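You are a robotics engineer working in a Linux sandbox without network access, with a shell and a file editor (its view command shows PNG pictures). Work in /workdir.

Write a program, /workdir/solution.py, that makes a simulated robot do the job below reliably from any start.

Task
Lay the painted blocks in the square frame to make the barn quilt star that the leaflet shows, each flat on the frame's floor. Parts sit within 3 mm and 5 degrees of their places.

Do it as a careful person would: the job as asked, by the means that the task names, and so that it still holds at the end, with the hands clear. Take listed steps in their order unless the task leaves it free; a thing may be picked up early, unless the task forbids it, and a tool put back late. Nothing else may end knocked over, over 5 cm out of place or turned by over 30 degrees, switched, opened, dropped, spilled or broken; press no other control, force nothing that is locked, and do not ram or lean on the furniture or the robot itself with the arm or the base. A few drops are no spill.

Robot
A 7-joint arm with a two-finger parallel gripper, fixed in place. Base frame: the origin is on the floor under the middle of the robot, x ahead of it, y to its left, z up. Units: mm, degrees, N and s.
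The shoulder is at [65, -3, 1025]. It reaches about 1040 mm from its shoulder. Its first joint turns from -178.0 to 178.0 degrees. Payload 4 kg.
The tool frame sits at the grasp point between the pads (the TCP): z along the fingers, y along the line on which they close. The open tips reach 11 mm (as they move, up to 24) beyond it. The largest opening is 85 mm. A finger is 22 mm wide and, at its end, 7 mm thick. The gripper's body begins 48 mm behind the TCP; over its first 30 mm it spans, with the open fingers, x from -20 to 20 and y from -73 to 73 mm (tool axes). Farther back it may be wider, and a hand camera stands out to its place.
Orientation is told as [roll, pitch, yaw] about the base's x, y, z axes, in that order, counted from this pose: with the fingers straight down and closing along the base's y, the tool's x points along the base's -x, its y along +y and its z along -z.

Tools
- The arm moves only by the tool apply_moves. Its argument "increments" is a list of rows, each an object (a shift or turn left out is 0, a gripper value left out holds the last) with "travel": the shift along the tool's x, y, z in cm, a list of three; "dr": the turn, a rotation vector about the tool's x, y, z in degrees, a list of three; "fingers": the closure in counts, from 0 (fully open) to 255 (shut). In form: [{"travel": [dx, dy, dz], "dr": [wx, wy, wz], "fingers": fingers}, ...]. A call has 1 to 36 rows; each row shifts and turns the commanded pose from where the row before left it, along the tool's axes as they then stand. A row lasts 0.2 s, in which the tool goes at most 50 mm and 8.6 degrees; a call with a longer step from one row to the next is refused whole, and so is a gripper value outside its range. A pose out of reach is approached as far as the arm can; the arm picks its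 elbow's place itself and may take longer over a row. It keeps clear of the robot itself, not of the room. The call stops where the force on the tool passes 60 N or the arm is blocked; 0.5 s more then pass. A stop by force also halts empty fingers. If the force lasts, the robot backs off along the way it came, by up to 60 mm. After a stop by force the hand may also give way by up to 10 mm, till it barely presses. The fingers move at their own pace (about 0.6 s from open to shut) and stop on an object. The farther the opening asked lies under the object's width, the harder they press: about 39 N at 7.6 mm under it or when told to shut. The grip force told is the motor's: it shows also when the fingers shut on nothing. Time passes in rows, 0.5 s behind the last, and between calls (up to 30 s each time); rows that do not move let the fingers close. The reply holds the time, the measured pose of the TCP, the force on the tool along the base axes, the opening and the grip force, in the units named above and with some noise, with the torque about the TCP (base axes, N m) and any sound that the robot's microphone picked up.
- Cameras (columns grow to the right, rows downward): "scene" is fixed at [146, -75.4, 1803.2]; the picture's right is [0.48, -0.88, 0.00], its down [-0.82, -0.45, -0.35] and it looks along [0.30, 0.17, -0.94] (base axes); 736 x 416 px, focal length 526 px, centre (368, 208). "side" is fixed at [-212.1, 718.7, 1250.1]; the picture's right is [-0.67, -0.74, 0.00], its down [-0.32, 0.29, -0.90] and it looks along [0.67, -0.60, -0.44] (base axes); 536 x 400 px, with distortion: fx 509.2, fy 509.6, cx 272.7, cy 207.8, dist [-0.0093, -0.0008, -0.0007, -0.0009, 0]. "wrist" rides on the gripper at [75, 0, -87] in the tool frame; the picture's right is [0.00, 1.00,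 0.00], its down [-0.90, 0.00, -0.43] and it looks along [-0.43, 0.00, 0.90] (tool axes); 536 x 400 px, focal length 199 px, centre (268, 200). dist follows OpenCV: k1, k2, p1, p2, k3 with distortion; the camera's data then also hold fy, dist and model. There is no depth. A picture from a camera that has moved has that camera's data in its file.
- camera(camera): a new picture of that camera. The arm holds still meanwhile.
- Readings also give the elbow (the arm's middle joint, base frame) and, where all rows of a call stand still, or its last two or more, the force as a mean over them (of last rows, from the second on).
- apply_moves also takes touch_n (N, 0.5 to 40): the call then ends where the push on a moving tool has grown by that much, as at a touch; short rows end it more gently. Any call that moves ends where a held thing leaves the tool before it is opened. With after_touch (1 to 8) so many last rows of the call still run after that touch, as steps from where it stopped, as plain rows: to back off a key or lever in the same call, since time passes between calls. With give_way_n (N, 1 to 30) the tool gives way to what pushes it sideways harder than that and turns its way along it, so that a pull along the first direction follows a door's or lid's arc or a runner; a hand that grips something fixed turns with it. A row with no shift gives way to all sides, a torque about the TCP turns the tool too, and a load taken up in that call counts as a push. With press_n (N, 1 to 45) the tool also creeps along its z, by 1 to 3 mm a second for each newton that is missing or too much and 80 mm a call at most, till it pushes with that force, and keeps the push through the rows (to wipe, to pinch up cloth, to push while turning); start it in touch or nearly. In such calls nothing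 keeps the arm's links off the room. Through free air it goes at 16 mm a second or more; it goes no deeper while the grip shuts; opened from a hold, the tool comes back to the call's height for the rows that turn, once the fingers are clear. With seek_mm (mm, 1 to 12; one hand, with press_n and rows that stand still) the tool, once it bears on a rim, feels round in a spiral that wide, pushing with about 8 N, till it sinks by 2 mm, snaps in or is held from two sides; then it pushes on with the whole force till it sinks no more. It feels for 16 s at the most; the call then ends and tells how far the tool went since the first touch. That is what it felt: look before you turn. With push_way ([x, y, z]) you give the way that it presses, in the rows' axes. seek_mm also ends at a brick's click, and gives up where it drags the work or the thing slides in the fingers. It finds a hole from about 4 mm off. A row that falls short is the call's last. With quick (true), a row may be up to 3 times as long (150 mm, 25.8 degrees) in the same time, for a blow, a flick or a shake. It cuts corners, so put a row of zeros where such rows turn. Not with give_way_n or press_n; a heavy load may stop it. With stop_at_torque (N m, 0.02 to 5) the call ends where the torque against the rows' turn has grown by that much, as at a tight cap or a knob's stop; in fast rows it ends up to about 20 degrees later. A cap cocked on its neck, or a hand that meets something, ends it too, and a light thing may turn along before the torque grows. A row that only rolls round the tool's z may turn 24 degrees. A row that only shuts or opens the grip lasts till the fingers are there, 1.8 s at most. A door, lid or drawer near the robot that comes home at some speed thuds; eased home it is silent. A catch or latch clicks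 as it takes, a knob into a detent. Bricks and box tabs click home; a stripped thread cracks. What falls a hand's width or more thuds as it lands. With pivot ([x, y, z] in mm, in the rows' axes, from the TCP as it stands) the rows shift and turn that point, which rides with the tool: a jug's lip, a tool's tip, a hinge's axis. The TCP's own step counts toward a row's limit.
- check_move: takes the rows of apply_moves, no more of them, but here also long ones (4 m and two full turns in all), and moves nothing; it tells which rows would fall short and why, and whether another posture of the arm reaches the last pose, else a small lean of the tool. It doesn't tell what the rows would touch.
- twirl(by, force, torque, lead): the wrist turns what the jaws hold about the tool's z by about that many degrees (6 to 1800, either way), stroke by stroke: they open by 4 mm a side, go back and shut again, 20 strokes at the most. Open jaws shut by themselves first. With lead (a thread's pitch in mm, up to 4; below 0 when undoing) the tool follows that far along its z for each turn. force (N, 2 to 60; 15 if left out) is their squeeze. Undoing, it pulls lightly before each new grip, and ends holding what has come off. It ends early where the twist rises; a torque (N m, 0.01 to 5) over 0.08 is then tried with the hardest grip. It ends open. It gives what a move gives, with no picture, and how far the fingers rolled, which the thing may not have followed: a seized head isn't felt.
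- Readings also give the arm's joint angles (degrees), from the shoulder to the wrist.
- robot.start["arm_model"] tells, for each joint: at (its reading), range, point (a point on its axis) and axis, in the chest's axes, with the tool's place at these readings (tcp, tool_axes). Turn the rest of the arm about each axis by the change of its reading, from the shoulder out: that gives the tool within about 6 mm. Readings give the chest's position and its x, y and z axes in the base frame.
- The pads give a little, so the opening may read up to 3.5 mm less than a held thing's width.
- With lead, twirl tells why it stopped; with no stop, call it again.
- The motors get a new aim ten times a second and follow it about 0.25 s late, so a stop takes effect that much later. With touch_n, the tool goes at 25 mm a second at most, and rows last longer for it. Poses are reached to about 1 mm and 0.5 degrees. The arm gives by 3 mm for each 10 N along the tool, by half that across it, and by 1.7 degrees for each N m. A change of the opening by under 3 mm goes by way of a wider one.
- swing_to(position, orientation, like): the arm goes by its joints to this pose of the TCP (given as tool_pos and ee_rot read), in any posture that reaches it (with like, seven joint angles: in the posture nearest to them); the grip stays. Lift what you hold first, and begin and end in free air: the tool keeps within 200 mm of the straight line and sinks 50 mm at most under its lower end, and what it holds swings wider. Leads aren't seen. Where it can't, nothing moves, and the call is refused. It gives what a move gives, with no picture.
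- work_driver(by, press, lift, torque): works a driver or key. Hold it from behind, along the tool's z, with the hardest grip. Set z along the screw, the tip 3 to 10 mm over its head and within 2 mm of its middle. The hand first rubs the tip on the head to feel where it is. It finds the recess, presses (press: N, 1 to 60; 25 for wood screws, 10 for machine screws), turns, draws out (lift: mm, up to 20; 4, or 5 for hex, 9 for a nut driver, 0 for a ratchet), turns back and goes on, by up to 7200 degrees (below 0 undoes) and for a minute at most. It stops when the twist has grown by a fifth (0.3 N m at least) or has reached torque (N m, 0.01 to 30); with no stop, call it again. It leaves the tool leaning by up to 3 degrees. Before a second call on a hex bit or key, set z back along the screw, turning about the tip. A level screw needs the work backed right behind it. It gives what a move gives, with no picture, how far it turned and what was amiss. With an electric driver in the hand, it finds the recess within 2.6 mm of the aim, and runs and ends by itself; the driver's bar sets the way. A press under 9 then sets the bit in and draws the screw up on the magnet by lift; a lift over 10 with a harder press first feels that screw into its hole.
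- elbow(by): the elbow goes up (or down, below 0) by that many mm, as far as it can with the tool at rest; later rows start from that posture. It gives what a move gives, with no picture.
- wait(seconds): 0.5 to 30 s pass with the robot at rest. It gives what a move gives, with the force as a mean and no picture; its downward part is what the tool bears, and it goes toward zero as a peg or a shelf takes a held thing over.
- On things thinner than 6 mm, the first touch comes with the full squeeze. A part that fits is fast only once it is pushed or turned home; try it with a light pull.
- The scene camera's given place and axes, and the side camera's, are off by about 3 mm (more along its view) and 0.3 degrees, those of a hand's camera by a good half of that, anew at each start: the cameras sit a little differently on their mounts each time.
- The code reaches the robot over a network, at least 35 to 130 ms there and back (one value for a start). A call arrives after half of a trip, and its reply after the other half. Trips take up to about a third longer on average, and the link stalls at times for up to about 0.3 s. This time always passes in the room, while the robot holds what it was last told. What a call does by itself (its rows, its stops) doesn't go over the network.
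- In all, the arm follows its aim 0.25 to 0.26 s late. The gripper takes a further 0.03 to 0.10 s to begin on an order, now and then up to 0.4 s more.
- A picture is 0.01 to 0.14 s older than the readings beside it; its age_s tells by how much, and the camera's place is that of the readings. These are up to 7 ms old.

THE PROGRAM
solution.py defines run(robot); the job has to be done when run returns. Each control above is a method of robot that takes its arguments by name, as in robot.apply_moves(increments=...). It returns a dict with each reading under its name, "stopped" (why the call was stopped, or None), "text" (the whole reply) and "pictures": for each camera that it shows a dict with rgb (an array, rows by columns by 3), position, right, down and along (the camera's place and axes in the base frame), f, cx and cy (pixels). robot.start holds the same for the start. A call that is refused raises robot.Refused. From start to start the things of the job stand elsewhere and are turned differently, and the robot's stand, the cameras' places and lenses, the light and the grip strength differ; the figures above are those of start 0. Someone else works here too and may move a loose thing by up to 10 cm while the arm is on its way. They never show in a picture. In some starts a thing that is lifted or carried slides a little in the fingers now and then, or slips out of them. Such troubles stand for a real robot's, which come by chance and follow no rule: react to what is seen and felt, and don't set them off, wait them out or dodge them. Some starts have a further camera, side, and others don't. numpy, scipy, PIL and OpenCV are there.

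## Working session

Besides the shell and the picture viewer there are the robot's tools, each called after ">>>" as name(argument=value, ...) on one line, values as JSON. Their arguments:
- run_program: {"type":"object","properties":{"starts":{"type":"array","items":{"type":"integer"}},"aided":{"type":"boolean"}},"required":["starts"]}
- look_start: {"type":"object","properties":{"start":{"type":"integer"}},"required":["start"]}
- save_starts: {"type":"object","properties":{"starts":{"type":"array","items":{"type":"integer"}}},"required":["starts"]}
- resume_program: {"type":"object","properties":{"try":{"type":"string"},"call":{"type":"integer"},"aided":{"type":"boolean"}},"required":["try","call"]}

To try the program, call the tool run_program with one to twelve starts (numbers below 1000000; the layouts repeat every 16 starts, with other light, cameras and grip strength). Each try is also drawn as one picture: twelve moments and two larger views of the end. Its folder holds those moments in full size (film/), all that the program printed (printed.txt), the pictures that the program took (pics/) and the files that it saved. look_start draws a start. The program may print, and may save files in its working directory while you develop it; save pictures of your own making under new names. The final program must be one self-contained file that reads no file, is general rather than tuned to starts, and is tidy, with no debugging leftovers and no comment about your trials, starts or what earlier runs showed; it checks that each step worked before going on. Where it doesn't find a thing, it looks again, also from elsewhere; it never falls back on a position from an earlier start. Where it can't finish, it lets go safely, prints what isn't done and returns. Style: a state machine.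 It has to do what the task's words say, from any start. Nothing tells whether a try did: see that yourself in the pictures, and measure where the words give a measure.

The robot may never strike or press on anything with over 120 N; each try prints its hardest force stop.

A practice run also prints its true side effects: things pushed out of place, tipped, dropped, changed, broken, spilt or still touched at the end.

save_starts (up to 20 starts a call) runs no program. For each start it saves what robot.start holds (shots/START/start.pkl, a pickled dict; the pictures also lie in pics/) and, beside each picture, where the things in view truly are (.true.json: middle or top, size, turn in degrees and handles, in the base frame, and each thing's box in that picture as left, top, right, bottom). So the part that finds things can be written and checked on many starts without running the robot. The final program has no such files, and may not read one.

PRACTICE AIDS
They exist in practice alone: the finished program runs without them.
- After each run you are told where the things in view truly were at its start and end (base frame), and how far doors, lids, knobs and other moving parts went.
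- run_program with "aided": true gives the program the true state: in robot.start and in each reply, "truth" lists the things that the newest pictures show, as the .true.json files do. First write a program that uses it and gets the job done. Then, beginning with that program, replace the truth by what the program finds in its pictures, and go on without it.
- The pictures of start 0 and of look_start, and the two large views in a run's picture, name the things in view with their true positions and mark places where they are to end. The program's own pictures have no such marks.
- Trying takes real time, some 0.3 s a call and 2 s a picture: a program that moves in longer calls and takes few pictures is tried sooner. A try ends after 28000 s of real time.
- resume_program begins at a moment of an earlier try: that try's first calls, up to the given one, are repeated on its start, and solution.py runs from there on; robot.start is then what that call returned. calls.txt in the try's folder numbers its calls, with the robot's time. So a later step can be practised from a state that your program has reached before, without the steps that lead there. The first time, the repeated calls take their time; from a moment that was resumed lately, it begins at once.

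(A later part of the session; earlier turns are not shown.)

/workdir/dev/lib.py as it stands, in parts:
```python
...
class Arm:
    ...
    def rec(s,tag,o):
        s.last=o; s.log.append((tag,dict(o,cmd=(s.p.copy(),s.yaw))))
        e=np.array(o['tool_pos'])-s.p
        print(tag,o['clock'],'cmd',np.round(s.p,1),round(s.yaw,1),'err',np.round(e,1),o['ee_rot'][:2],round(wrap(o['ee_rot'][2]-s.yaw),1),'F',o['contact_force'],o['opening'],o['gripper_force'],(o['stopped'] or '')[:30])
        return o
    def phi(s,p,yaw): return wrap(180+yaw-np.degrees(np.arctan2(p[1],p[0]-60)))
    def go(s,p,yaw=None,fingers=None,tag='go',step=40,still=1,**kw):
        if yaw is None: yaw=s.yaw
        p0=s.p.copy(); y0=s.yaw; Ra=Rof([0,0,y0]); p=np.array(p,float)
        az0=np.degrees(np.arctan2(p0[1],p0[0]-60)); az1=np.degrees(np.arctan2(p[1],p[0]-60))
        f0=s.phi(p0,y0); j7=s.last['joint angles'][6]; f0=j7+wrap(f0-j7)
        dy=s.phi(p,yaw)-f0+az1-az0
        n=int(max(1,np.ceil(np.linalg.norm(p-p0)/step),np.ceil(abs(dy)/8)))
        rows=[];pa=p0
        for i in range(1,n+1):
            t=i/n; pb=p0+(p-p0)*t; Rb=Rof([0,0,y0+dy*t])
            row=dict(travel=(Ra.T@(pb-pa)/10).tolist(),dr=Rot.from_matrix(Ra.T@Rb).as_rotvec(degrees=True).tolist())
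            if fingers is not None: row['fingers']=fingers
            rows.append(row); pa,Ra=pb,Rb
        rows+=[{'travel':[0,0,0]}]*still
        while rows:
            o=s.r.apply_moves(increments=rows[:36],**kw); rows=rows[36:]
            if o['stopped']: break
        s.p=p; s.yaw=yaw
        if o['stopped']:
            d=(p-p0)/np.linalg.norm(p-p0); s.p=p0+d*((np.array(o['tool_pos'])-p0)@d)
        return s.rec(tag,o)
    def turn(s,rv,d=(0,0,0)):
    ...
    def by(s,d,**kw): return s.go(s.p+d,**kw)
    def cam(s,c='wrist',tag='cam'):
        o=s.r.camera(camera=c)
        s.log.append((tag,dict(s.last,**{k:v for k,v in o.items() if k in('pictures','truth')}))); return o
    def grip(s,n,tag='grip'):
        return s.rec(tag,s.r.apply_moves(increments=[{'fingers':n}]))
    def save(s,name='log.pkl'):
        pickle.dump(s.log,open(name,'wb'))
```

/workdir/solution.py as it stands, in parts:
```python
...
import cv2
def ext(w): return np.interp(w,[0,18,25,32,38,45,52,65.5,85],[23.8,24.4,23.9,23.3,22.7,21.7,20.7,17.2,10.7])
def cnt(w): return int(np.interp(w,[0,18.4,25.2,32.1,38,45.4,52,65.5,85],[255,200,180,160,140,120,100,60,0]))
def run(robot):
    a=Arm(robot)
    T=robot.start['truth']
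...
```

```bash
cd /workdir; python3 - <<'EOF'
import pickle,numpy as np
L=pickle.load(open('runs/006_start0/log.pkl','rb'))
for i,(tag,o) in enumerate(L[:40]):
    if 'pictures' in o and o['pictures']: continue
    e=np.array(o['tool_pos'])-o['cmd'][0]
    print(i,tag,o['clock'],np.round(e,1),o['ee_rot'],o['joint angles'],o["joints allow a turn about the tool's z of"] if "joints allow a turn about the tool's z of" in o else '',o['stopped'])
    if abs(e).max()>10: print(o['text']); break
L=pickle.load(open('runs/006_start5/log.pkl','rb'))
for i,(tag,o) in enumerate(L):
    if 'pictures' in o and o['pictures']: continue
    e=np.array(o['tool_pos'])-o['cmd'][0]
    print(i,tag,o['clock'],np.round(e,1),o['joint angles'],o['opening'])
EOF
```

```text
0 go 2.8 [-1.8 -0.4 -1.5] [-0.1, -0.1, -77.9] [27.7, 23.6, 25.4, 72.2, -9.8, 86.4, 98.5] [310.0, -80.0] None
3 go 4.9 [-1.4  1.3 -1. ] [-0.1, -0.2, -77.8] [27.6, 32.2, 23.6, 93.6, -14.5, 57.4, 102.9] [320.0, -140.0] None
5 go 7.6 [-0.3  0.5  0.7] [-0.2, 0.0, -148.0] [37.6, 38.0, 40.9, 96.0, -28.9, 57.1, 45.5] [250.0, -210.0] None
7 go 10.2 [0.9 0.5 0.1] [-0.1, -0.1, 141.8] [47.4, 42.1, 60.4, 94.0, -39.2, 67.6, -15.8] [180.0, -280.0] None
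9 go 12.9 [ 0.9  0.  -0.5] [-0.1, 0.1, 72.1] [52.1, 52.6, 73.6, 96.5, -52.8, 73.0, -74.8] [110.0, -350.0] None
11 turn 14.6 [ 0.  -0.2  1.4] [-19.9, -0.1, 72.1] [67.7, 50.1, 80.0, 114.9, -63.5, 48.4, -67.1] [110.0, -360.0] None
13 turn 16.2 [ 0.6 -0.3  0.6] [-0.1, 0.2, 72.0] [52.1, 52.3, 73.3, 96.4, -52.3, 72.8, -75.3] [110.0, -350.0] None
14 turn 17.8 [0.6 0.4 0.5] [0.0, -20.1, 72.1] [39.9, 45.2, 65.2, 106.3, -66.3, 71.3, -55.6] [120.0, -340.0] None
16 turn 19.5 [-0.3  0.5  0.3] [-0.1, 0.2, 71.8] [52.0, 51.9, 72.7, 96.6, -51.8, 72.2, -75.9] [110.0, -350.0] None
17 go 22.1 [0.3 1.4 1.3] [-0.1, -0.1, 142.0] [72.1, 31.3, 65.5, 121.3, -37.6, 51.2, -22.4] [190.0, -310.0] None
19 go 23.3 [0.6 0.5 0.2] [0.0, -0.1, 142.0] [63.6, 39.2, 54.7, 125.5, -51.0, 41.7, -11.3] [180.0, -310.0] None
21 go 25.4 [ 0.1 -0.4  0.4] [-0.1, -0.1, 142.0] [60.0, 42.1, 49.7, 126.6, -56.8, 37.8, -6.5] [180.0, -310.0] None
23 grip 27.1 [ 0.1 -0.4  0.5] [-0.1, 0.0, 142.0] [60.0, 42.1, 49.7, 126.7, -56.8, 37.8, -6.5] [180.0, -310.0] None
25 go 28.4 [0.5 0.1 1.4] [-0.1, -0.1, 142.0] [68.5, 34.5, 61.3, 123.4, -42.9, 47.1, -17.8] [190.0, -310.0] None
28 go 30.6 [0.  0.2 1.4] [0.1, 0.0, -173.0] [51.4, 36.5, 46.1, 109.7, -34.5, 48.8, 19.8] [230.0, -250.0] stopped in row 8: the held thing left the tool; the commanded pose is now the measured one
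30 go 32.2 [-71.4 -99.3   0.7] [0.1, -0.1, -173.1] [32.9, 41.6, 42.1, 107.7, -38.1, 45.9, 36.6] [240.0, -230.0] None
clock: 32.2
tool_pos: [496.6, 40.7, 805.5]
ee_rot: [0.1, -0.1, -173.1]
contact_force: [-0.2, 0.9, 0.2]
wrist_torque: [0.01, 0.04, -0.01]
opening: 0.0
gripper_force: 29.1
joint angles: [32.9, 41.6, 42.1, 107.7, -38.1, 45.9, 36.6]
elbow: [297.4, 151.1, 1337.7]
joints allow a turn about the tool's z of: [240.0, -230.0]
chest position: [0.0, -0.1, 1024.9]
chest axes: [[1.0, -0.0001, 0.0], [0.0001, 1.0, 0.0], [0.0, 0.0, 1.0]]
0 go 8.7 [0.8 0.5 0.9] [-1.9, 27.1, -21.7, 66.6, 9.8, 88.0, 82.5] 85.2
3 go 10.9 [-2.2 -0.1 -0.3] [-2.1, 34.6, -20.0, 89.3, 13.3, 58.5, 78.8] 85.2
5 go 13.6 [ 0.8  1.5 -0.5] [9.3, 35.3, -1.7, 91.7, 1.1, 52.8, 19.1] 85.2
7 go 16.2 [-0.7  0.1  1.1] [21.0, 33.0, 16.7, 90.2, -10.7, 58.1, -40.8] 85.2
9 go 19.0 [-0.7 -0.2 -0.2] [31.4, 38.0, 33.8, 92.8, -24.2, 56.5, -99.4] 85.2
11 turn 20.8 [-0.9 -0.4  1. ] [45.9, 31.7, 40.1, 111.7, -20.9, 27.0, -105.6] 85.2
13 turn 22.5 [-0.6  0.5  0.1] [31.3, 37.9, 33.6, 92.9, -24.1, 56.5, -99.5] 85.2
14 turn 24.1 [-0.5  0.6  0. ] [13.4, 33.2, 21.4, 102.5, -42.3, 49.0, -75.8] 85.2
16 turn 25.8 [-0.8  0.1  0.8] [31.0, 37.7, 33.2, 92.9, -23.7, 56.4, -100.0] 85.2
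17 go 31.6 [-0.2  0.4 -0.1] [27.2, 29.6, -18.8, 105.2, 12.7, 47.2, 33.8] 63.8
19 go 32.9 [ 0.2 -0.8 -1.5] [29.3, 37.1, -15.7, 109.2, 16.3, 35.9, 30.7] 63.8
21 go 35.0 [ 0.9  0.  -0.5] [30.4, 40.3, -14.2, 110.0, 17.7, 31.8, 29.5] 63.8
23 grip 36.8 [ 1.   0.  -0.4] [30.4, 40.2, -14.2, 110.0, 17.7, 31.8, 29.5] 44.4
25 go 38.1 [0.4 2.3 1.8] [27.9, 32.5, -18.1, 106.8, 14.3, 42.9, 32.1] 44.4
28 go 40.5 [ 2.2 -0.9 -1.4] [5.7, 44.3, -13.9, 82.0, 11.9, 55.2, 47.7] 44.4
30 go 41.6 [ 1.5 -2.4  0.2] [5.9, 47.0, -13.3, 83.7, 12.7, 50.7, 47.2] 44.4
32 touch 43.3 [ 0.6 -1.1  0. ] [6.1, 47.5, -13.2, 84.2, 12.8, 49.8, 46.9] 44.4
33 grip 44.5 [ 0.5 -1.2  0. ] [6.1, 47.5, -13.2, 84.2, 12.8, 49.8, 46.9] 51.2
35 go 45.8 [-1.8 -1.9 -1.2] [5.3, 41.6, -14.6, 81.2, 11.4, 58.7, 48.0] 51.2
37 go 48.5 [0.6 0.4 0.4] [25.5, 19.3, 0.8, 121.0, -0.3, 39.6, -20.6] 63.4
39 go 49.8 [ 0.  -2.3 -0.1] [25.0, 29.0, 0.6, 125.5, -0.5, 25.6, -19.9] 63.4
41 go 51.9 [-0.6  0.4 -1.2] [25.3, 33.5, 0.5, 126.5, -0.7, 20.0, -20.2] 63.4
43 grip 53.5 [-0.5  0.4 -1. ] [25.4, 33.5, 0.6, 126.5, -0.7, 20.0, -20.2] 43.5
45 go 54.8 [-1.  -2.5 -1.4] [25.2, 23.3, 0.8, 123.6, -0.4, 33.1, -20.1] 43.5
48 go 57.6 [-0.6 -0.6 -2. ] [2.2, 35.9, -17.2, 100.6, 14.2, 45.5, 43.7] 43.5
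50 go 58.7 [-2.1 -1.5 -1.3] [3.1, 39.3, -16.0, 102.5, 15.8, 40.4, 42.8] 43.5
52 touch 60.5 [-0.8  0.4  0. ] [3.4, 40.1, -15.7, 102.3, 16.0, 39.8, 42.5] 43.5
53 grip 61.5 [-0.9 -0.7  0.1] [3.3, 40.0, -15.7, 102.4, 16.0, 39.8, 42.6] 49.3
55 go 62.8 [-2.1 -0.3  0.1] [1.4, 32.9, -18.5, 98.9, 13.1, 50.3, 44.9] 49.3
57 go 64.4 [-0.7  1.7 -0.6] [-3.4, 18.9, -17.0, 123.5, 9.0, 38.7, 38.2] 49.3
59 go 65.7 [2.6 2.6 0.1] [0.0, 26.9, -13.5, 126.6, 13.5, 27.8, 33.9] 49.3
61 go 67.6 [-0.2  0.  -1.5] [1.6, 30.7, -11.1, 128.5, 15.6, 22.1, 32.4] 49.3
63 grip 68.9 [ 0.4  0.1 -1.3] [1.6, 30.6, -11.1, 128.4, 15.6, 22.1, 32.4] 30.5
65 go 70.2 [ 0.8  1.1 -1.7] [-2.1, 23.2, -15.6, 125.6, 11.8, 32.5, 35.7] 30.5
68 go 72.2 [ 3.4  3.3 -0.3] [-5.1, 39.3, -18.0, 93.4, 15.1, 49.6, 51.6] 30.5
70 go 73.3 [ 2.7  3.3 -0.7] [-4.8, 41.0, -17.4, 94.6, 15.7, 46.9, 51.0] 30.5
72 grip 74.6 [ 2.8  3.3 -0.3] [-4.8, 40.9, -17.4, 94.5, 15.7, 46.9, 51.0] 37.4
74 go 75.9 [0.9 0.5 1.6] [-6.1, 36.3, -19.0, 92.1, 13.9, 53.9, 52.8] 37.4
```

```bash
cd /workdir; python3 - <<'EOF'
s=open('dev/lib.py').read()
s=s.replace("""        print(tag,o['clock']""","""        if 0: print(tag,o['clock']""")
s=s.replace("""            d=(p-p0)/np.linalg.norm(p-p0); s.p=p0+d*((np.array(o['tool_pos'])-p0)@d)""","""            d=(p-p0)/np.linalg.norm(p-p0); s.p=p0+d*((np.array(o['tool_pos'])-p0)@d)
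            if 'measured one' in o['stopped']: s.p=np.array(o['tool_pos']); s.yaw=o['ee_rot'][2]""")
s+='''
def ext(w): return np.interp(w,[0,18,25,32,38,45,52,65.5,85],[23.8,24.4,23.9,23.3,22.7,21.7,20.7,17.2,10.7])
def cnt(w): return int(round(np.interp(w,[0,18.4,25.2,32.1,38,45.4,52,65.5,85],[255,200,180,160,140,120,100,60,0])))
'''
open('dev/lib.py','w').write(s)
EOF
cat dev/lib.py > solution.py; cat >> solution.py <<'EOF'
def run(robot):
    a=Arm(robot)
    c=np.array([546,50.])
    a.go([*c,850],-109)
    for k in range(3):
        a.by([-100,60,0]); a.by([100,-60,0],tag='arrive',still=0)
        for i in range(5): a.by([0,0,0],still=0,tag='wait')
    for d in ([.5,0,0],[-.5,0,0],[0,.5,0],[0,-.5,0]):
        for i in range(6): a.by(d,still=0,tag='step')
    for step in (1,2,5,10):
        for k in range(2):
            for i in range(3): a.by([0,0,-10],step=step,still=0,tag='down%d'%step)
            a.by([0,0,30],still=0,tag='up')
    a.save()
EOF
cat > dev/showlog.py <<'EOF'
import pickle,numpy as np,sys
L=pickle.load(open(sys.argv[1]+'/log.pkl','rb'))
last=None
for i,(tag,o) in enumerate(L):
    if o.get('pictures'): continue
    e=np.array(o['tool_pos'])-o['cmd'][0]
    if tag!=last: print('\n'+tag,end=' ')
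    last=tag
    print('(%.1f %.1f %.1f)'%tuple(e),end=' ')
print()
EOF
```

```text
(no output)
```

>>> run_program(starts=[5])

```text
start 5: the program ran to its end; ended at 89 s after 78 calls; force stops 0; side effects: none; picture: runs/007_start5/film.png
truly, at the start (base frame, mm): square quilt frame middle [546.0, 90.0, 757.0], turned -88.0 degrees; blue square block middle [558.0, -191.0, 749.0], turned 165.0 degrees; large cream triangle middle [415.0, -272.0, 749.0], turned -118.0 degrees; small red triangle middle [660.0, -86.0, 755.0], turned 139.0 degrees; small red triangle middle [379.0, 56.0, 755.0], turned -122.0 degrees; blue square block middle [366.0, 536.0, 749.0], turned 63.0 degrees; large cream triangle middle [533.0, -101.0, 749.0], turned -90.0 degrees; small red triangle middle [618.0, -270.0, 755.0], turned -105.0 degrees; small red triangle middle [762.0, -206.0, 755.0], turned 150.0 degrees; blue square block middle [380.0, 377.0, 749.0], turned -138.0 degrees; large cream triangle middle [569.0, 388.0, 749.0], turned 2.0 degrees; small red triangle middle [527.0, 268.0, 755.0], turned 104.0 degrees; small red triangle middle [770.0, 487.0, 755.0], turned -138.0 degrees; blue square block middle [383.0, 275.0, 749.0], turned -94.0 degrees; large cream triangle middle [368.0, 144.0, 749.0], turned -176.0 degrees; small red triangle middle [662.0, 352.0, 755.0], turned 151.0 degrees
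truly, at the end (base frame, mm): square quilt frame middle [546.0, 90.0, 757.0], turned -88.0 degrees; blue square block middle [558.0, -191.0, 749.0], turned 165.0 degrees; large cream triangle middle [415.0, -272.0, 749.0], turned -118.0 degrees; small red triangle middle [660.0, -86.0, 755.0], turned 139.0 degrees; small red triangle middle [379.0, 56.0, 755.0], turned -122.0 degrees; blue square block middle [366.0, 536.0, 749.0], turned 63.0 degrees; large cream triangle middle [533.0, -101.0, 749.0], turned -90.0 degrees; small red triangle middle [618.0, -270.0, 755.0], turned -105.0 degrees; small red triangle middle [762.0, -206.0, 755.0], turned 150.0 degrees; blue square block middle [380.0, 377.0, 749.0], turned -138.0 degrees; large cream triangle middle [569.0, 388.0, 749.0], turned 2.0 degrees; small red triangle middle [527.0, 268.0, 755.0], turned 104.0 degrees; small red triangle middle [770.0, 487.0, 755.0], turned -138.0 degrees; blue square block middle [383.0, 275.0, 749.0], turned -94.0 degrees; large cream triangle middle [368.0, 144.0, 749.0], turned -176.0 degrees; small red triangle middle [662.0, 352.0, 755.0], turned 151.0 degrees
```

```bash
cd /workdir; python3 dev/showlog.py $(ls -d runs/* | tail -1)
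```

```text
go (-0.1 -0.5 -2.0) (0.9 2.4 2.5) 
arrive (-0.8 -0.1 1.9) 
wait (-1.5 0.1 1.4) (-1.4 0.1 1.5) (-1.4 0.1 1.4) (-1.5 0.1 1.4) (-1.4 0.1 1.5) 
go (0.5 4.1 -1.6) 
arrive (-2.2 0.7 1.6) 
wait (-2.1 1.1 1.1) (-2.1 1.1 1.3) (-2.1 1.1 1.2) (-2.1 1.1 1.2) (-2.1 1.1 1.2) 
go (2.0 4.1 -1.2) 
arrive (0.5 -0.6 0.6) 
wait (0.4 -0.4 0.8) (0.4 -0.4 0.7) (0.4 -0.4 0.7) (0.4 -0.4 0.7) (0.4 -0.4 0.7) 
step (0.1 0.7 0.7) (0.5 0.5 -0.5) (0.1 0.5 -0.3) (0.6 0.4 -1.6) (0.1 0.4 -1.4) (-0.4 0.4 -1.4) (-0.5 0.3 -1.1) (-1.1 0.4 -1.1) (-0.6 0.4 -1.0) (-0.1 0.4 -1.1) (0.4 0.4 -2.5) (1.0 0.4 -2.4) (1.0 -0.1 -2.4) (-0.2 0.9 -1.5) (-0.2 1.4 -1.4) (-0.1 0.8 -1.5) (-0.1 0.3 -1.4) (-0.2 0.9 -1.5) (-0.2 1.3 -1.6) (-0.1 0.7 -1.5) (-0.3 0.2 -1.2) (0.5 -0.3 -1.3) (0.0 -0.2 -1.2) (0.1 0.3 0.0) 
down1 (-0.2 0.6 -1.5) (0.1 0.3 -1.9) (0.6 0.8 -1.6) 
up (-0.3 0.6 -1.4) 
down1 (0.3 0.7 -0.2) (0.3 0.8 -2.1) (1.0 -0.6 -1.4) 
up (0.9 0.7 0.9) 
down2 (1.3 1.6 -1.9) (-0.1 0.6 -1.7) (0.7 0.5 -1.9) 
up (1.8 -0.2 -1.6) 
down2 (0.2 -0.2 -0.5) (0.2 -0.1 -2.0) (0.2 0.0 -1.2) 
up (1.3 1.4 1.0) 
down5 (1.4 0.2 -0.8) (0.4 -0.2 -2.2) (0.5 -0.1 -1.0) 
up (0.0 1.0 -0.5) 
down5 (-0.9 1.0 -1.6) (0.0 1.5 -2.1) (0.5 1.3 -1.2) 
up (1.5 1.2 -1.0) 
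down10 (1.3 1.1 -1.5) (0.7 1.1 -1.4) (1.1 1.3 -1.7) 
up (0.7 1.7 0.8) 
down10 (1.6 1.8 -0.3) (1.0 0.3 -1.2) (1.5 0.3 -0.2) 
up (1.7 1.7 -0.9) 
```

```bash
cd /workdir; cat dev/lib.py > solution.py; cat >> solution.py <<'EOF'
def run(robot):
    a=Arm(robot); out=open('out.txt','w')
    T=robot.start['truth']
    t=min([t for t in T if 'red' in t['name']],key=lambda t:np.hypot(t['centre'][0]-450,t['centre'][1]-300))
    q=np.array(t['centre'][:2],float)
    def tr(tag):
        o=a.cam(tag=tag)
        return min([t for t in o['truth'] if 'red' in t['name']],key=lambda t:np.hypot(*(t['centre'][:2]-q)))
    def rows(ns):
        o=robot.apply_moves(increments=[dict(travel=[0,0,0.0001],fingers=int(n)) for n in ns]); return a.rec('rows',o)
    W=30; w=cnt(W)
    methods=[('255,direct',255,lambda:a.grip(cnt(37))),
      ('255,wide',255,lambda:a.grip(cnt(60))),
      ('255,ramp2',255,lambda:rows(list(range(w+24,w-20,-2)))),
      ('255,ramp1',255,lambda:rows(list(range(w+22,w-13,-1)))),
      ('light,direct',w+6,lambda:a.grip(cnt(37))),
      ('light,ramp1',w+6,lambda:rows(list(range(w+5,w-20,-1)))),
      ('255,two',255,lambda:(print(a.grip(w+4)['gripper_force'],a.last['opening'],file=out),a.grip(cnt(37)))),
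      ('255,two2',255,lambda:(print(a.grip(w+1)['gripper_force'],a.last['opening'],file=out),a.grip(w-10))),
      ]
    a.go([*q,870],min((t['yaw'],t['yaw']+180),key=lambda y:abs(a.phi(q,y))),fingers=cnt(50))
    for h in (6,0):
      for name,n,rel in methods[:8 if h else 2]:
        t=tr('hover'); q=np.array(t['centre'][:2],float)
        if t['tilt']>5: print('tilted',t,file=out); a.save(); return
        yaw=min((t['yaw'],t['yaw']+180),key=lambda y:abs(a.phi(q,y)))
        a.go([*q,805],yaw,fingers=cnt(48))
        a.go([*q,770+23.5-5],yaw,step=4)
        o=a.grip(n); f=(o['opening'],o['gripper_force'])
        a.by([0,0,h],step=3)
        t0=tr('held'); rel(); t1=tr('released')
        d=np.array(t1['centre'])-t0['centre']; y=np.radians(t0['yaw'])
        print(h,name,f,'z',t0['centre'][2],'along %.1f apex %.1f'%(d[0]*np.cos(y)+d[1]*np.sin(y),-d[0]*np.sin(y)+d[1]*np.cos(y)),'dz',d[2],'dyaw',t1['yaw']-t0['yaw'],t1['tilt'],a.last['opening'],file=out,flush=True)
        a.by([0,0,30])
    a.save()
EOF
```

```text
(no output)
```

>>> run_program(starts=[3], aided=true)

```text
start 3: the program ran to its end; ended at 100 s after 93 calls; force stops 0; side effects: none; picture: runs/008_start3/film.png
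truly, at the start (base frame, mm): square quilt frame middle [441.0, 443.0, 757.0], turned 134.0 degrees; blue square block middle [527.0, 37.0, 749.0], turned -59.0 degrees; large cream triangle middle [720.0, 146.0, 749.0], turned 177.0 degrees; small red triangle middle [723.0, 280.0, 755.0], turned 67.0 degrees; small red triangle middle [651.0, 332.0, 755.0], turned -86.0 degrees; blue square block middle [72.0, 564.0, 749.0], turned 80.0 degrees; large cream triangle middle [622.0, 85.0, 749.0], turned 42.0 degrees; small red triangle middle [866.0, 336.0, 755.0], turned -67.0 degrees; small red triangle middle [552.0, 302.0, 755.0], turned 98.0 degrees; blue square block middle [122.0, 480.0, 749.0], turned -60.0 degrees; large cream triangle middle [347.0, 724.0, 749.0], turned -54.0 degrees; small red triangle middle [171.0, 402.0, 755.0], turned 168.0 degrees; small red triangle middle [202.0, 699.0, 755.0], turned -6.0 degrees; blue square block middle [238.0, 336.0, 749.0], turned -89.0 degrees; large cream triangle middle [216.0, 506.0, 749.0], turned 167.0 degrees; small red triangle middle [122.0, 626.0, 755.0], turned 170.0 degrees
truly, at the end (base frame, mm): square quilt frame middle [463.0, 452.0, 757.0], turned 141.0 degrees; blue square block middle [527.0, 37.0, 749.0], turned -59.0 degrees; large cream triangle middle [720.0, 146.0, 749.0], turned 177.0 degrees; small red triangle middle [723.0, 280.0, 755.0], turned 67.0 degrees; small red triangle middle [651.0, 332.0, 755.0], turned -86.0 degrees; blue square block middle [72.0, 564.0, 749.0], turned 80.0 degrees; large cream triangle middle [622.0, 85.0, 749.0], turned 42.0 degrees; small red triangle middle [866.0, 336.0, 755.0], turned -67.0 degrees; small red triangle middle [488.0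, 290.0, 755.0], turned 94.0 degrees; blue square block middle [122.0, 480.0, 749.0], turned -60.0 degrees; large cream triangle middle [347.0, 724.0, 749.0], turned -54.0 degrees; small red triangle middle [171.0, 402.0, 755.0], turned 168.0 degrees; small red triangle middle [202.0, 699.0, 755.0], turned -6.0 degrees; blue square block middle [238.0, 336.0, 749.0], turned -89.0 degrees; large cream triangle middle [216.0, 506.0, 749.0], turned 167.0 degrees; small red triangle middle [122.0, 626.0, 755.0], turned 170.0 degrees
```

```bash
cd /workdir; cat $(ls -d runs/* | tail -1)/out.txt
```

```text
6 255,direct (0.1, 31.5) z 755.0 along 0.0 apex -0.0 dz 0.0 dyaw 0.0 0 36.8
6 255,wide (30.4, 38.7) z 761.0 along -0.1 apex 10.2 dz -6.0 dyaw 0.0 0 60.0
6 255,ramp2 (30.6, 39.4) z 761.0 along 1.9 apex 4.7 dz -6.0 dyaw -5.0 0 41.0
6 255,ramp1 (0.0, 28.8) z 755.0 along 0.0 apex -0.0 dz 0.0 dyaw 0.0 0 33.3
6 light,direct (29.1, 4.8) z 755.0 along 0.0 apex -0.0 dz 0.0 dyaw 0.0 0 37.6
6 light,ramp1 (28.7, 4.9) z 755.0 along 0.0 apex -0.0 dz 0.0 dyaw 0.0 0 35.7
0.1 28.0
6 255,two (0.0, 28.5) z 755.0 along 0.0 apex -0.0 dz 0.0 dyaw 0.0 0 36.9
0.1 28.8
6 255,two2 (0.0, 28.6) z 755.0 along 0.0 apex -0.0 dz 0.0 dyaw 0.0 0 32.8
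0 255,direct (30.4, 39.0) z 755.0 along 0.0 apex -0.0 dz 0.0 dyaw -1.0 0 37.1
0 255,wide (30.3, 38.8) z 755.0 along 0.1 apex 1.0 dz 0.0 dyaw 0.0 0 59.9
```

```bash
cd /workdir; python3 - <<'EOF'
import pickle,numpy as np,cv2
L=pickle.load(open('runs/008_start3/log.pkl','rb'))
ims=[]
for i,(tag,o) in enumerate(L):
    if o.get('pictures') and tag in('hover','held','released'):
        q=np.array(o['tool_pos'][:2])
        t=min([t for t in o['truth'] if 'red' in t['name']],key=lambda t:np.hypot(*(t['centre'][:2]-q)))
        fr=[t['centre'][:2] for t in o['truth'] if 'frame' in t['name']]
        print(i,tag,o['tool_pos'],o['ee_rot'][2],o['opening'],t['centre'],t['yaw'],fr)
        if tag=='held': ims.append(cv2.resize(o['pictures']['wrist']['rgb'][150:310,188:348,::-1],None,fx=2.4,fy=2.4,interpolation=cv2.INTER_CUBIC))
cv2.imwrite('v/a.png',np.vstack([np.hstack(ims[:4]),np.hstack(ims[4:8])]))
EOF
```

```text
1 hover [551.5, 302.3, 871.0] -82.1 49.0 [552.0, 302.0, 755.0] 98.0 [[441.0, 443.0]]
6 held [552.2, 302.2, 795.3] -82.1 0.1 [499.0, 297.0, 755.0] 101.0 [[441.0, 443.0]]
8 released [552.2, 302.2, 795.0] -82.1 36.8 [499.0, 297.0, 755.0] 101.0 [[441.0, 443.0]]
10 hover [552.7, 302.4, 825.4] -82.1 36.8 [499.0, 297.0, 755.0] 101.0 [[441.0, 443.0]]
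15 held [499.4, 297.0, 794.9] -79.1 30.4 [499.0, 297.0, 761.0] 101.0 [[441.0, 443.0]]
17 released [499.4, 297.0, 795.0] -79.1 60.0 [489.0, 295.0, 755.0] 101.0 [[441.0, 443.0]]
19 hover [499.1, 297.4, 825.0] -79.1 60.0 [489.0, 295.0, 755.0] 101.0 [[441.0, 443.0]]
24 held [489.6, 294.9, 794.7] -79.1 30.6 [489.0, 295.0, 761.0] 101.0 [[441.0, 443.0]]
26 released [489.5, 294.7, 794.2] -79.1 41.0 [484.0, 296.0, 755.0] 96.0 [[441.0, 443.0]]
28 hover [488.4, 294.9, 825.2] -79.1 35.6 [484.0, 296.0, 755.0] 96.0 [[441.0, 443.0]]
33 held [484.6, 296.2, 794.8] -84.0 0.0 [481.0, 294.0, 755.0] 96.0 [[441.0, 444.0]]
35 released [484.6, 296.2, 794.8] -84.0 33.3 [481.0, 294.0, 755.0] 96.0 [[441.0, 444.0]]
37 hover [485.2, 296.3, 825.1] -84.0 33.3 [481.0, 294.0, 755.0] 96.0 [[441.0, 444.0]]
42 held [479.3, 295.2, 797.2] -83.9 28.2 [481.0, 294.0, 755.0] 96.0 [[444.0, 445.0]]
44 released [479.3, 295.1, 796.9] -83.9 37.6 [481.0, 294.0, 755.0] 96.0 [[444.0, 445.0]]
46 hover [481.6, 294.0, 824.5] -83.9 37.6 [481.0, 294.0, 755.0] 96.0 [[444.0, 445.0]]
51 held [479.8, 295.5, 797.3] -83.8 28.2 [481.0, 294.0, 755.0] 96.0 [[446.0, 446.0]]
53 released [480.4, 294.6, 796.7] -84.0 35.7 [481.0, 294.0, 755.0] 96.0 [[446.0, 446.0]]
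55 hover [481.4, 293.5, 824.5] -84.1 35.4 [481.0, 294.0, 755.0] 96.0 [[446.0, 446.0]]
60 held [479.6, 296.4, 797.7] -83.9 0.0 [483.0, 294.0, 755.0] 94.0 [[457.0, 450.0]]
63 released [479.4, 296.3, 797.7] -83.9 36.9 [483.0, 294.0, 755.0] 94.0 [[457.0, 450.0]]
65 hover [480.8, 293.1, 824.8] -83.9 36.9 [483.0, 294.0, 755.0] 94.0 [[457.0, 450.0]]
70 held [482.4, 296.2, 797.8] -85.9 0.0 [489.0, 293.0, 755.0] 95.0 [[462.0, 451.0]]
73 released [482.4, 296.2, 797.8] -85.9 32.8 [489.0, 293.0, 755.0] 95.0 [[462.0, 451.0]]
75 hover [483.7, 294.0, 824.2] -85.9 32.8 [489.0, 293.0, 755.0] 95.0 [[462.0, 451.0]]
80 held [488.4, 292.1, 788.6] -84.9 30.4 [488.0, 290.0, 755.0] 95.0 [[463.0, 452.0]]
82 released [488.8, 293.3, 788.3] -84.9 37.1 [488.0, 290.0, 755.0] 94.0 [[463.0, 452.0]]
84 hover [489.8, 293.6, 818.9] -84.9 37.1 [488.0, 290.0, 755.0] 94.0 [[463.0, 452.0]]
89 held [488.4, 290.2, 788.2] -85.9 30.3 [489.0, 290.0, 755.0] 94.0 [[463.0, 452.0]]
91 released [488.3, 290.2, 788.2] -85.9 59.9 [488.0, 290.0, 755.0] 94.0 [[463.0, 452.0]]
```

View /workdir/v/a.png

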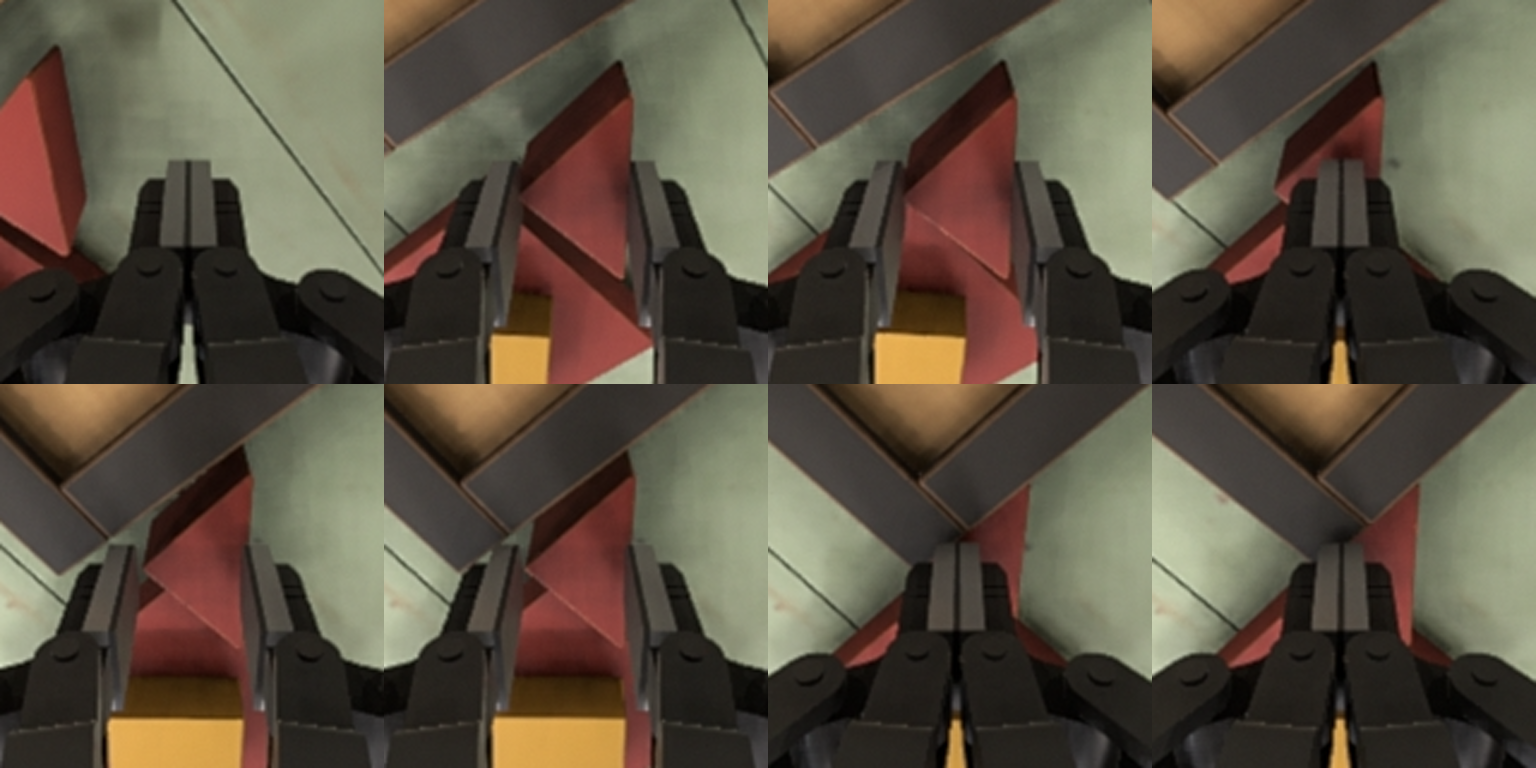

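```bash
cd /workdir; cat > dev/v0.py <<'EOF'
import numpy as np, cv2, pickle
from scipy.spatial.transform import Rotation as Rot
from scipy.optimize import least_squares
R0=np.diag([-1.,1,-1])
def Rof(e): return Rot.from_euler('xyz',e,degrees=True).as_matrix()@R0
def Rz(a): return Rot.from_euler('z',a,degrees=True).as_matrix()
class V:
    def __init__(s,o,cam='wrist'):
        p=o['pictures'][cam]; s.o=o; s.rgb=p['rgb']; s.f=p['f']; s.c=np.array([p['cx'],p['cy']])
        s.C0=np.array(p['position'],float); A=np.array([p['right'],p['down'],p['along']],float)
        u,_,vt=np.linalg.svd(A); s.A0=u@vt; s.fix(np.zeros(6)); s.im=s.rgb.astype(np.float32)
    def fix(s,d):
        s.C=s.C0+s.A0.T@d[:3]; s.A=Rot.from_rotvec(d[3:],degrees=True).as_matrix().T@s.A0
    def proj(s,P):
        q=(P-s.C)@s.A.T; return q[...,:2]/q[...,2:]*s.f+s.c-0.5
def measure(v,P,T,r):
    uv=v.proj(P); t=v.proj(P+T*0.1)-uv; t/=np.linalg.norm(t,axis=1,keepdims=True); n=np.c_[-t[:,1],t[:,0]]
    s=np.arange(-r-1,r+1.01,0.25)
    prof=0
    for k in(-1,0,1):
        g=(uv[:,None]+n[:,None]*s[None,:,None]+k*t[:,None]).astype(np.float32)
        prof=prof+cv2.remap(v.im,g[...,0],g[...,1],cv2.INTER_CUBIC)/3
    G=np.linalg.norm(prof[:,8:]-prof[:,:-8],axis=2); ss=s[4:-4]
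    i=np.clip(G.argmax(1),1,len(ss)-2); j=np.arange(len(i))
    a,b,c=G[j,i-1],G[j,i],G[j,i+1]; off=ss[i]+0.25*np.clip(0.5*(a-c)/np.minimum(a-2*b+c,-1e-6),-1,1)
    ok=(b>12)&(uv[:,0]>5)&(uv[:,0]<530)&(uv[:,1]>5)&(uv[:,1]<222)&(abs(off)<r-.3)
    return uv+n*off[:,None],n,ok
EOF
cat > dev/t1.py <<'EOF'
from v0 import *
for st in (0,3,5):
    L=pickle.load(open(f'../runs/006_start{st}/log.pkl','rb'))
    vs=[V(o) for t,o in L if t=='cal']
    offs=np.array([Rof(v.o['ee_rot']).T@(v.C0-v.o['tool_pos']) for v in vs]); print(offs.mean(0).round(2),offs.std(0).round(2),(vs[0].A0@Rof(vs[0].o['ee_rot'])).round(4).tolist())
    fr=[t for t in vs[0].o['truth'] if 'frame' in t['name']][0]
    x=np.r_[fr['centre'][:2],774,fr['yaw'],110,91,90.5,7,np.zeros(6)]
    u=np.linspace(-.9,.9,40)
    def model(x,v):
        out=[];T=[]
        for k in range(4):
            R=Rz(x[3]+90*k); 
            out.append(np.c_[np.full(40,x[4]),u*110,np.zeros(40)]@R.T+x[:3]); T.append(np.tile(R[:,1],(40,1)))
            far=(R.T@(v.C0-x[:3]))[0]<85
            out.append(np.c_[np.full(40,x[6] if far else x[5]),u*90,np.full(40,-7. if far else 0)]@R.T+x[:3]); T.append(np.tile(R[:,1],(40,1)))
        return np.vstack(out),np.vstack(T)
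    for r in (5,3,2,2):
        for v in vs: v.fix(x[8:])
        M=[measure(v,*model(x,v),r) for v in vs]
        def res(x,raw=False):
            o=[]
            for v,(q,n,ok) in zip(vs,M):
                v.fix(x[8:]); e=((v.proj(model(x,v)[0])-q)*n).sum(1); o.append(np.where(ok,e,np.nan) if raw else e[ok])
            return o if raw else np.r_[np.concatenate(o),x[7]-7]
        x=least_squares(res,x,loss='soft_l1',f_scale=.3).x
    print(st,fr['centre'],fr['yaw'],x.round(2),np.std(res(x)).round(2))
    import warnings; warnings.simplefilter('ignore')
    for e in res(x,True): print('   ',np.nanmedian(e.reshape(8,40),1).round(2))
EOF
cd dev; python3 t1.py
```

```text
[ 74.97   0.22 -88.01] [0.53 0.74 0.15] [[-0.0015, 1.0, -0.0008], [-0.903, -0.0017, -0.4297], [-0.4297, 0.0001, 0.903]]
0 [528.0, 100.0, 757.0] -90.0 [ 5.2726e+02  1.0012e+02  7.7515e+02 -9.0100e+01  1.0807e+02  8.9850e+01
  9.0880e+01  7.0000e+00  2.5000e-01  4.0000e-02 -2.6000e-01 -2.7000e-01
  2.2000e-01  3.0000e-02] 0.65
    [  nan   nan -0.06  0.81  0.23 -0.21 -0.32 -1.14]
    [-0.31  0.05  1.15 -1.08 -0.02 -0.08  0.06  0.2 ]
    [-0.2   0.14  0.92 -0.93 -0.03  0.5  -0.43 -0.14]
    [-0.09  0.94 -0.26  0.36   nan   nan  0.46 -0.73]
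    [-0.33  0.29 -0.09  0.27   nan   nan  0.19 -0.08]
    [-0.13  0.14 -0.19  0.14  0.05 -0.27  0.22 -1.09]
[ 75.34   0.18 -88.05] [0.87 0.49 0.2 ] [[0.0004, 1.0, 0.0017], [-0.9029, 0.0011, -0.4298], [-0.4298, -0.0014, 0.9029]]
3 [441.0, 443.0, 757.0] 134.0 [ 4.4006e+02  4.4246e+02  7.7698e+02  1.3380e+02  1.0776e+02  9.1060e+01
  9.0500e+01  7.0000e+00 -1.4500e+00  2.7600e+00  3.9000e-01  7.0000e-02
  3.9000e-01  7.0000e-02] 0.61
    [ 1.42 -0.14 -0.15 -1.42   nan   nan -0.09  0.74]
    [-0.22  0.77   nan   nan -0.2   0.23 -0.39 -0.47]
    [ 0.05  0.32 -1.11 -0.26  0.07  0.01  0.41  1.44]
    [  nan   nan  0.6  -0.26  0.22  0.71  0.1   0.18]
    [  nan   nan -0.    0.27 -0.12 -0.03  0.3   0.15]
    [-0.16 -0.05  0.11 -0.66 -0.58  0.02 -0.43  0.  ]
[ 74.88  -0.27 -87.81] [1.05 0.65 0.33] [[0.0001, 1.0, 0.0002], [-0.9024, 0.0001, -0.4309], [-0.4309, -0.0002, 0.9024]]
5 [546.0, 90.0, 757.0] -88.0 [ 5.4687e+02  9.0640e+01  7.7555e+02 -8.7570e+01  1.0939e+02  9.2100e+01
  9.2030e+01  7.0000e+00 -2.3500e+00  4.1000e-01  2.8700e+00 -1.2000e-01
  3.6000e-01 -1.3000e-01] 0.58
    [  nan   nan -0.17  0.67  0.21  0.09 -0.17 -1.08]
    [-0.85 -0.1   0.02 -0.49 -0.21 -0.33   nan   nan]
    [-0.24  0.16  0.84 -1.12  0.17  0.57 -0.54 -0.04]
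    [-0.02  0.57 -0.3   0.38   nan   nan  0.66 -0.31]
    [-0.19  0.11  0.09  0.5    nan   nan  0.13  0.03]
    [ 0.04  0.02 -0.31  0.25 -0.11  0.11  0.55 -0.74]
```

```bash
cd /workdir/dev; cat > t2.py <<'EOF'
from v0 import *
L=pickle.load(open(f'../runs/006_start3/log.pkl','rb'))
vs=[V(o) for t,o in L if t=='cal']
lo=[V(o) for t,o in L if t in('low','after')]
a=cv2.resize(vs[1].rgb[0:290,100:440,::-1],None,fx=2.6,fy=2.6,interpolation=cv2.INTER_CUBIC)
b=cv2.resize(lo[4].rgb[0:290,100:440,::-1],None,fx=2.6,fy=2.6,interpolation=cv2.INTER_CUBIC)
cv2.imwrite('../v/a.png',np.hstack([a,b]))
EOF
python3 t2.py
```

```text
(no output)
```

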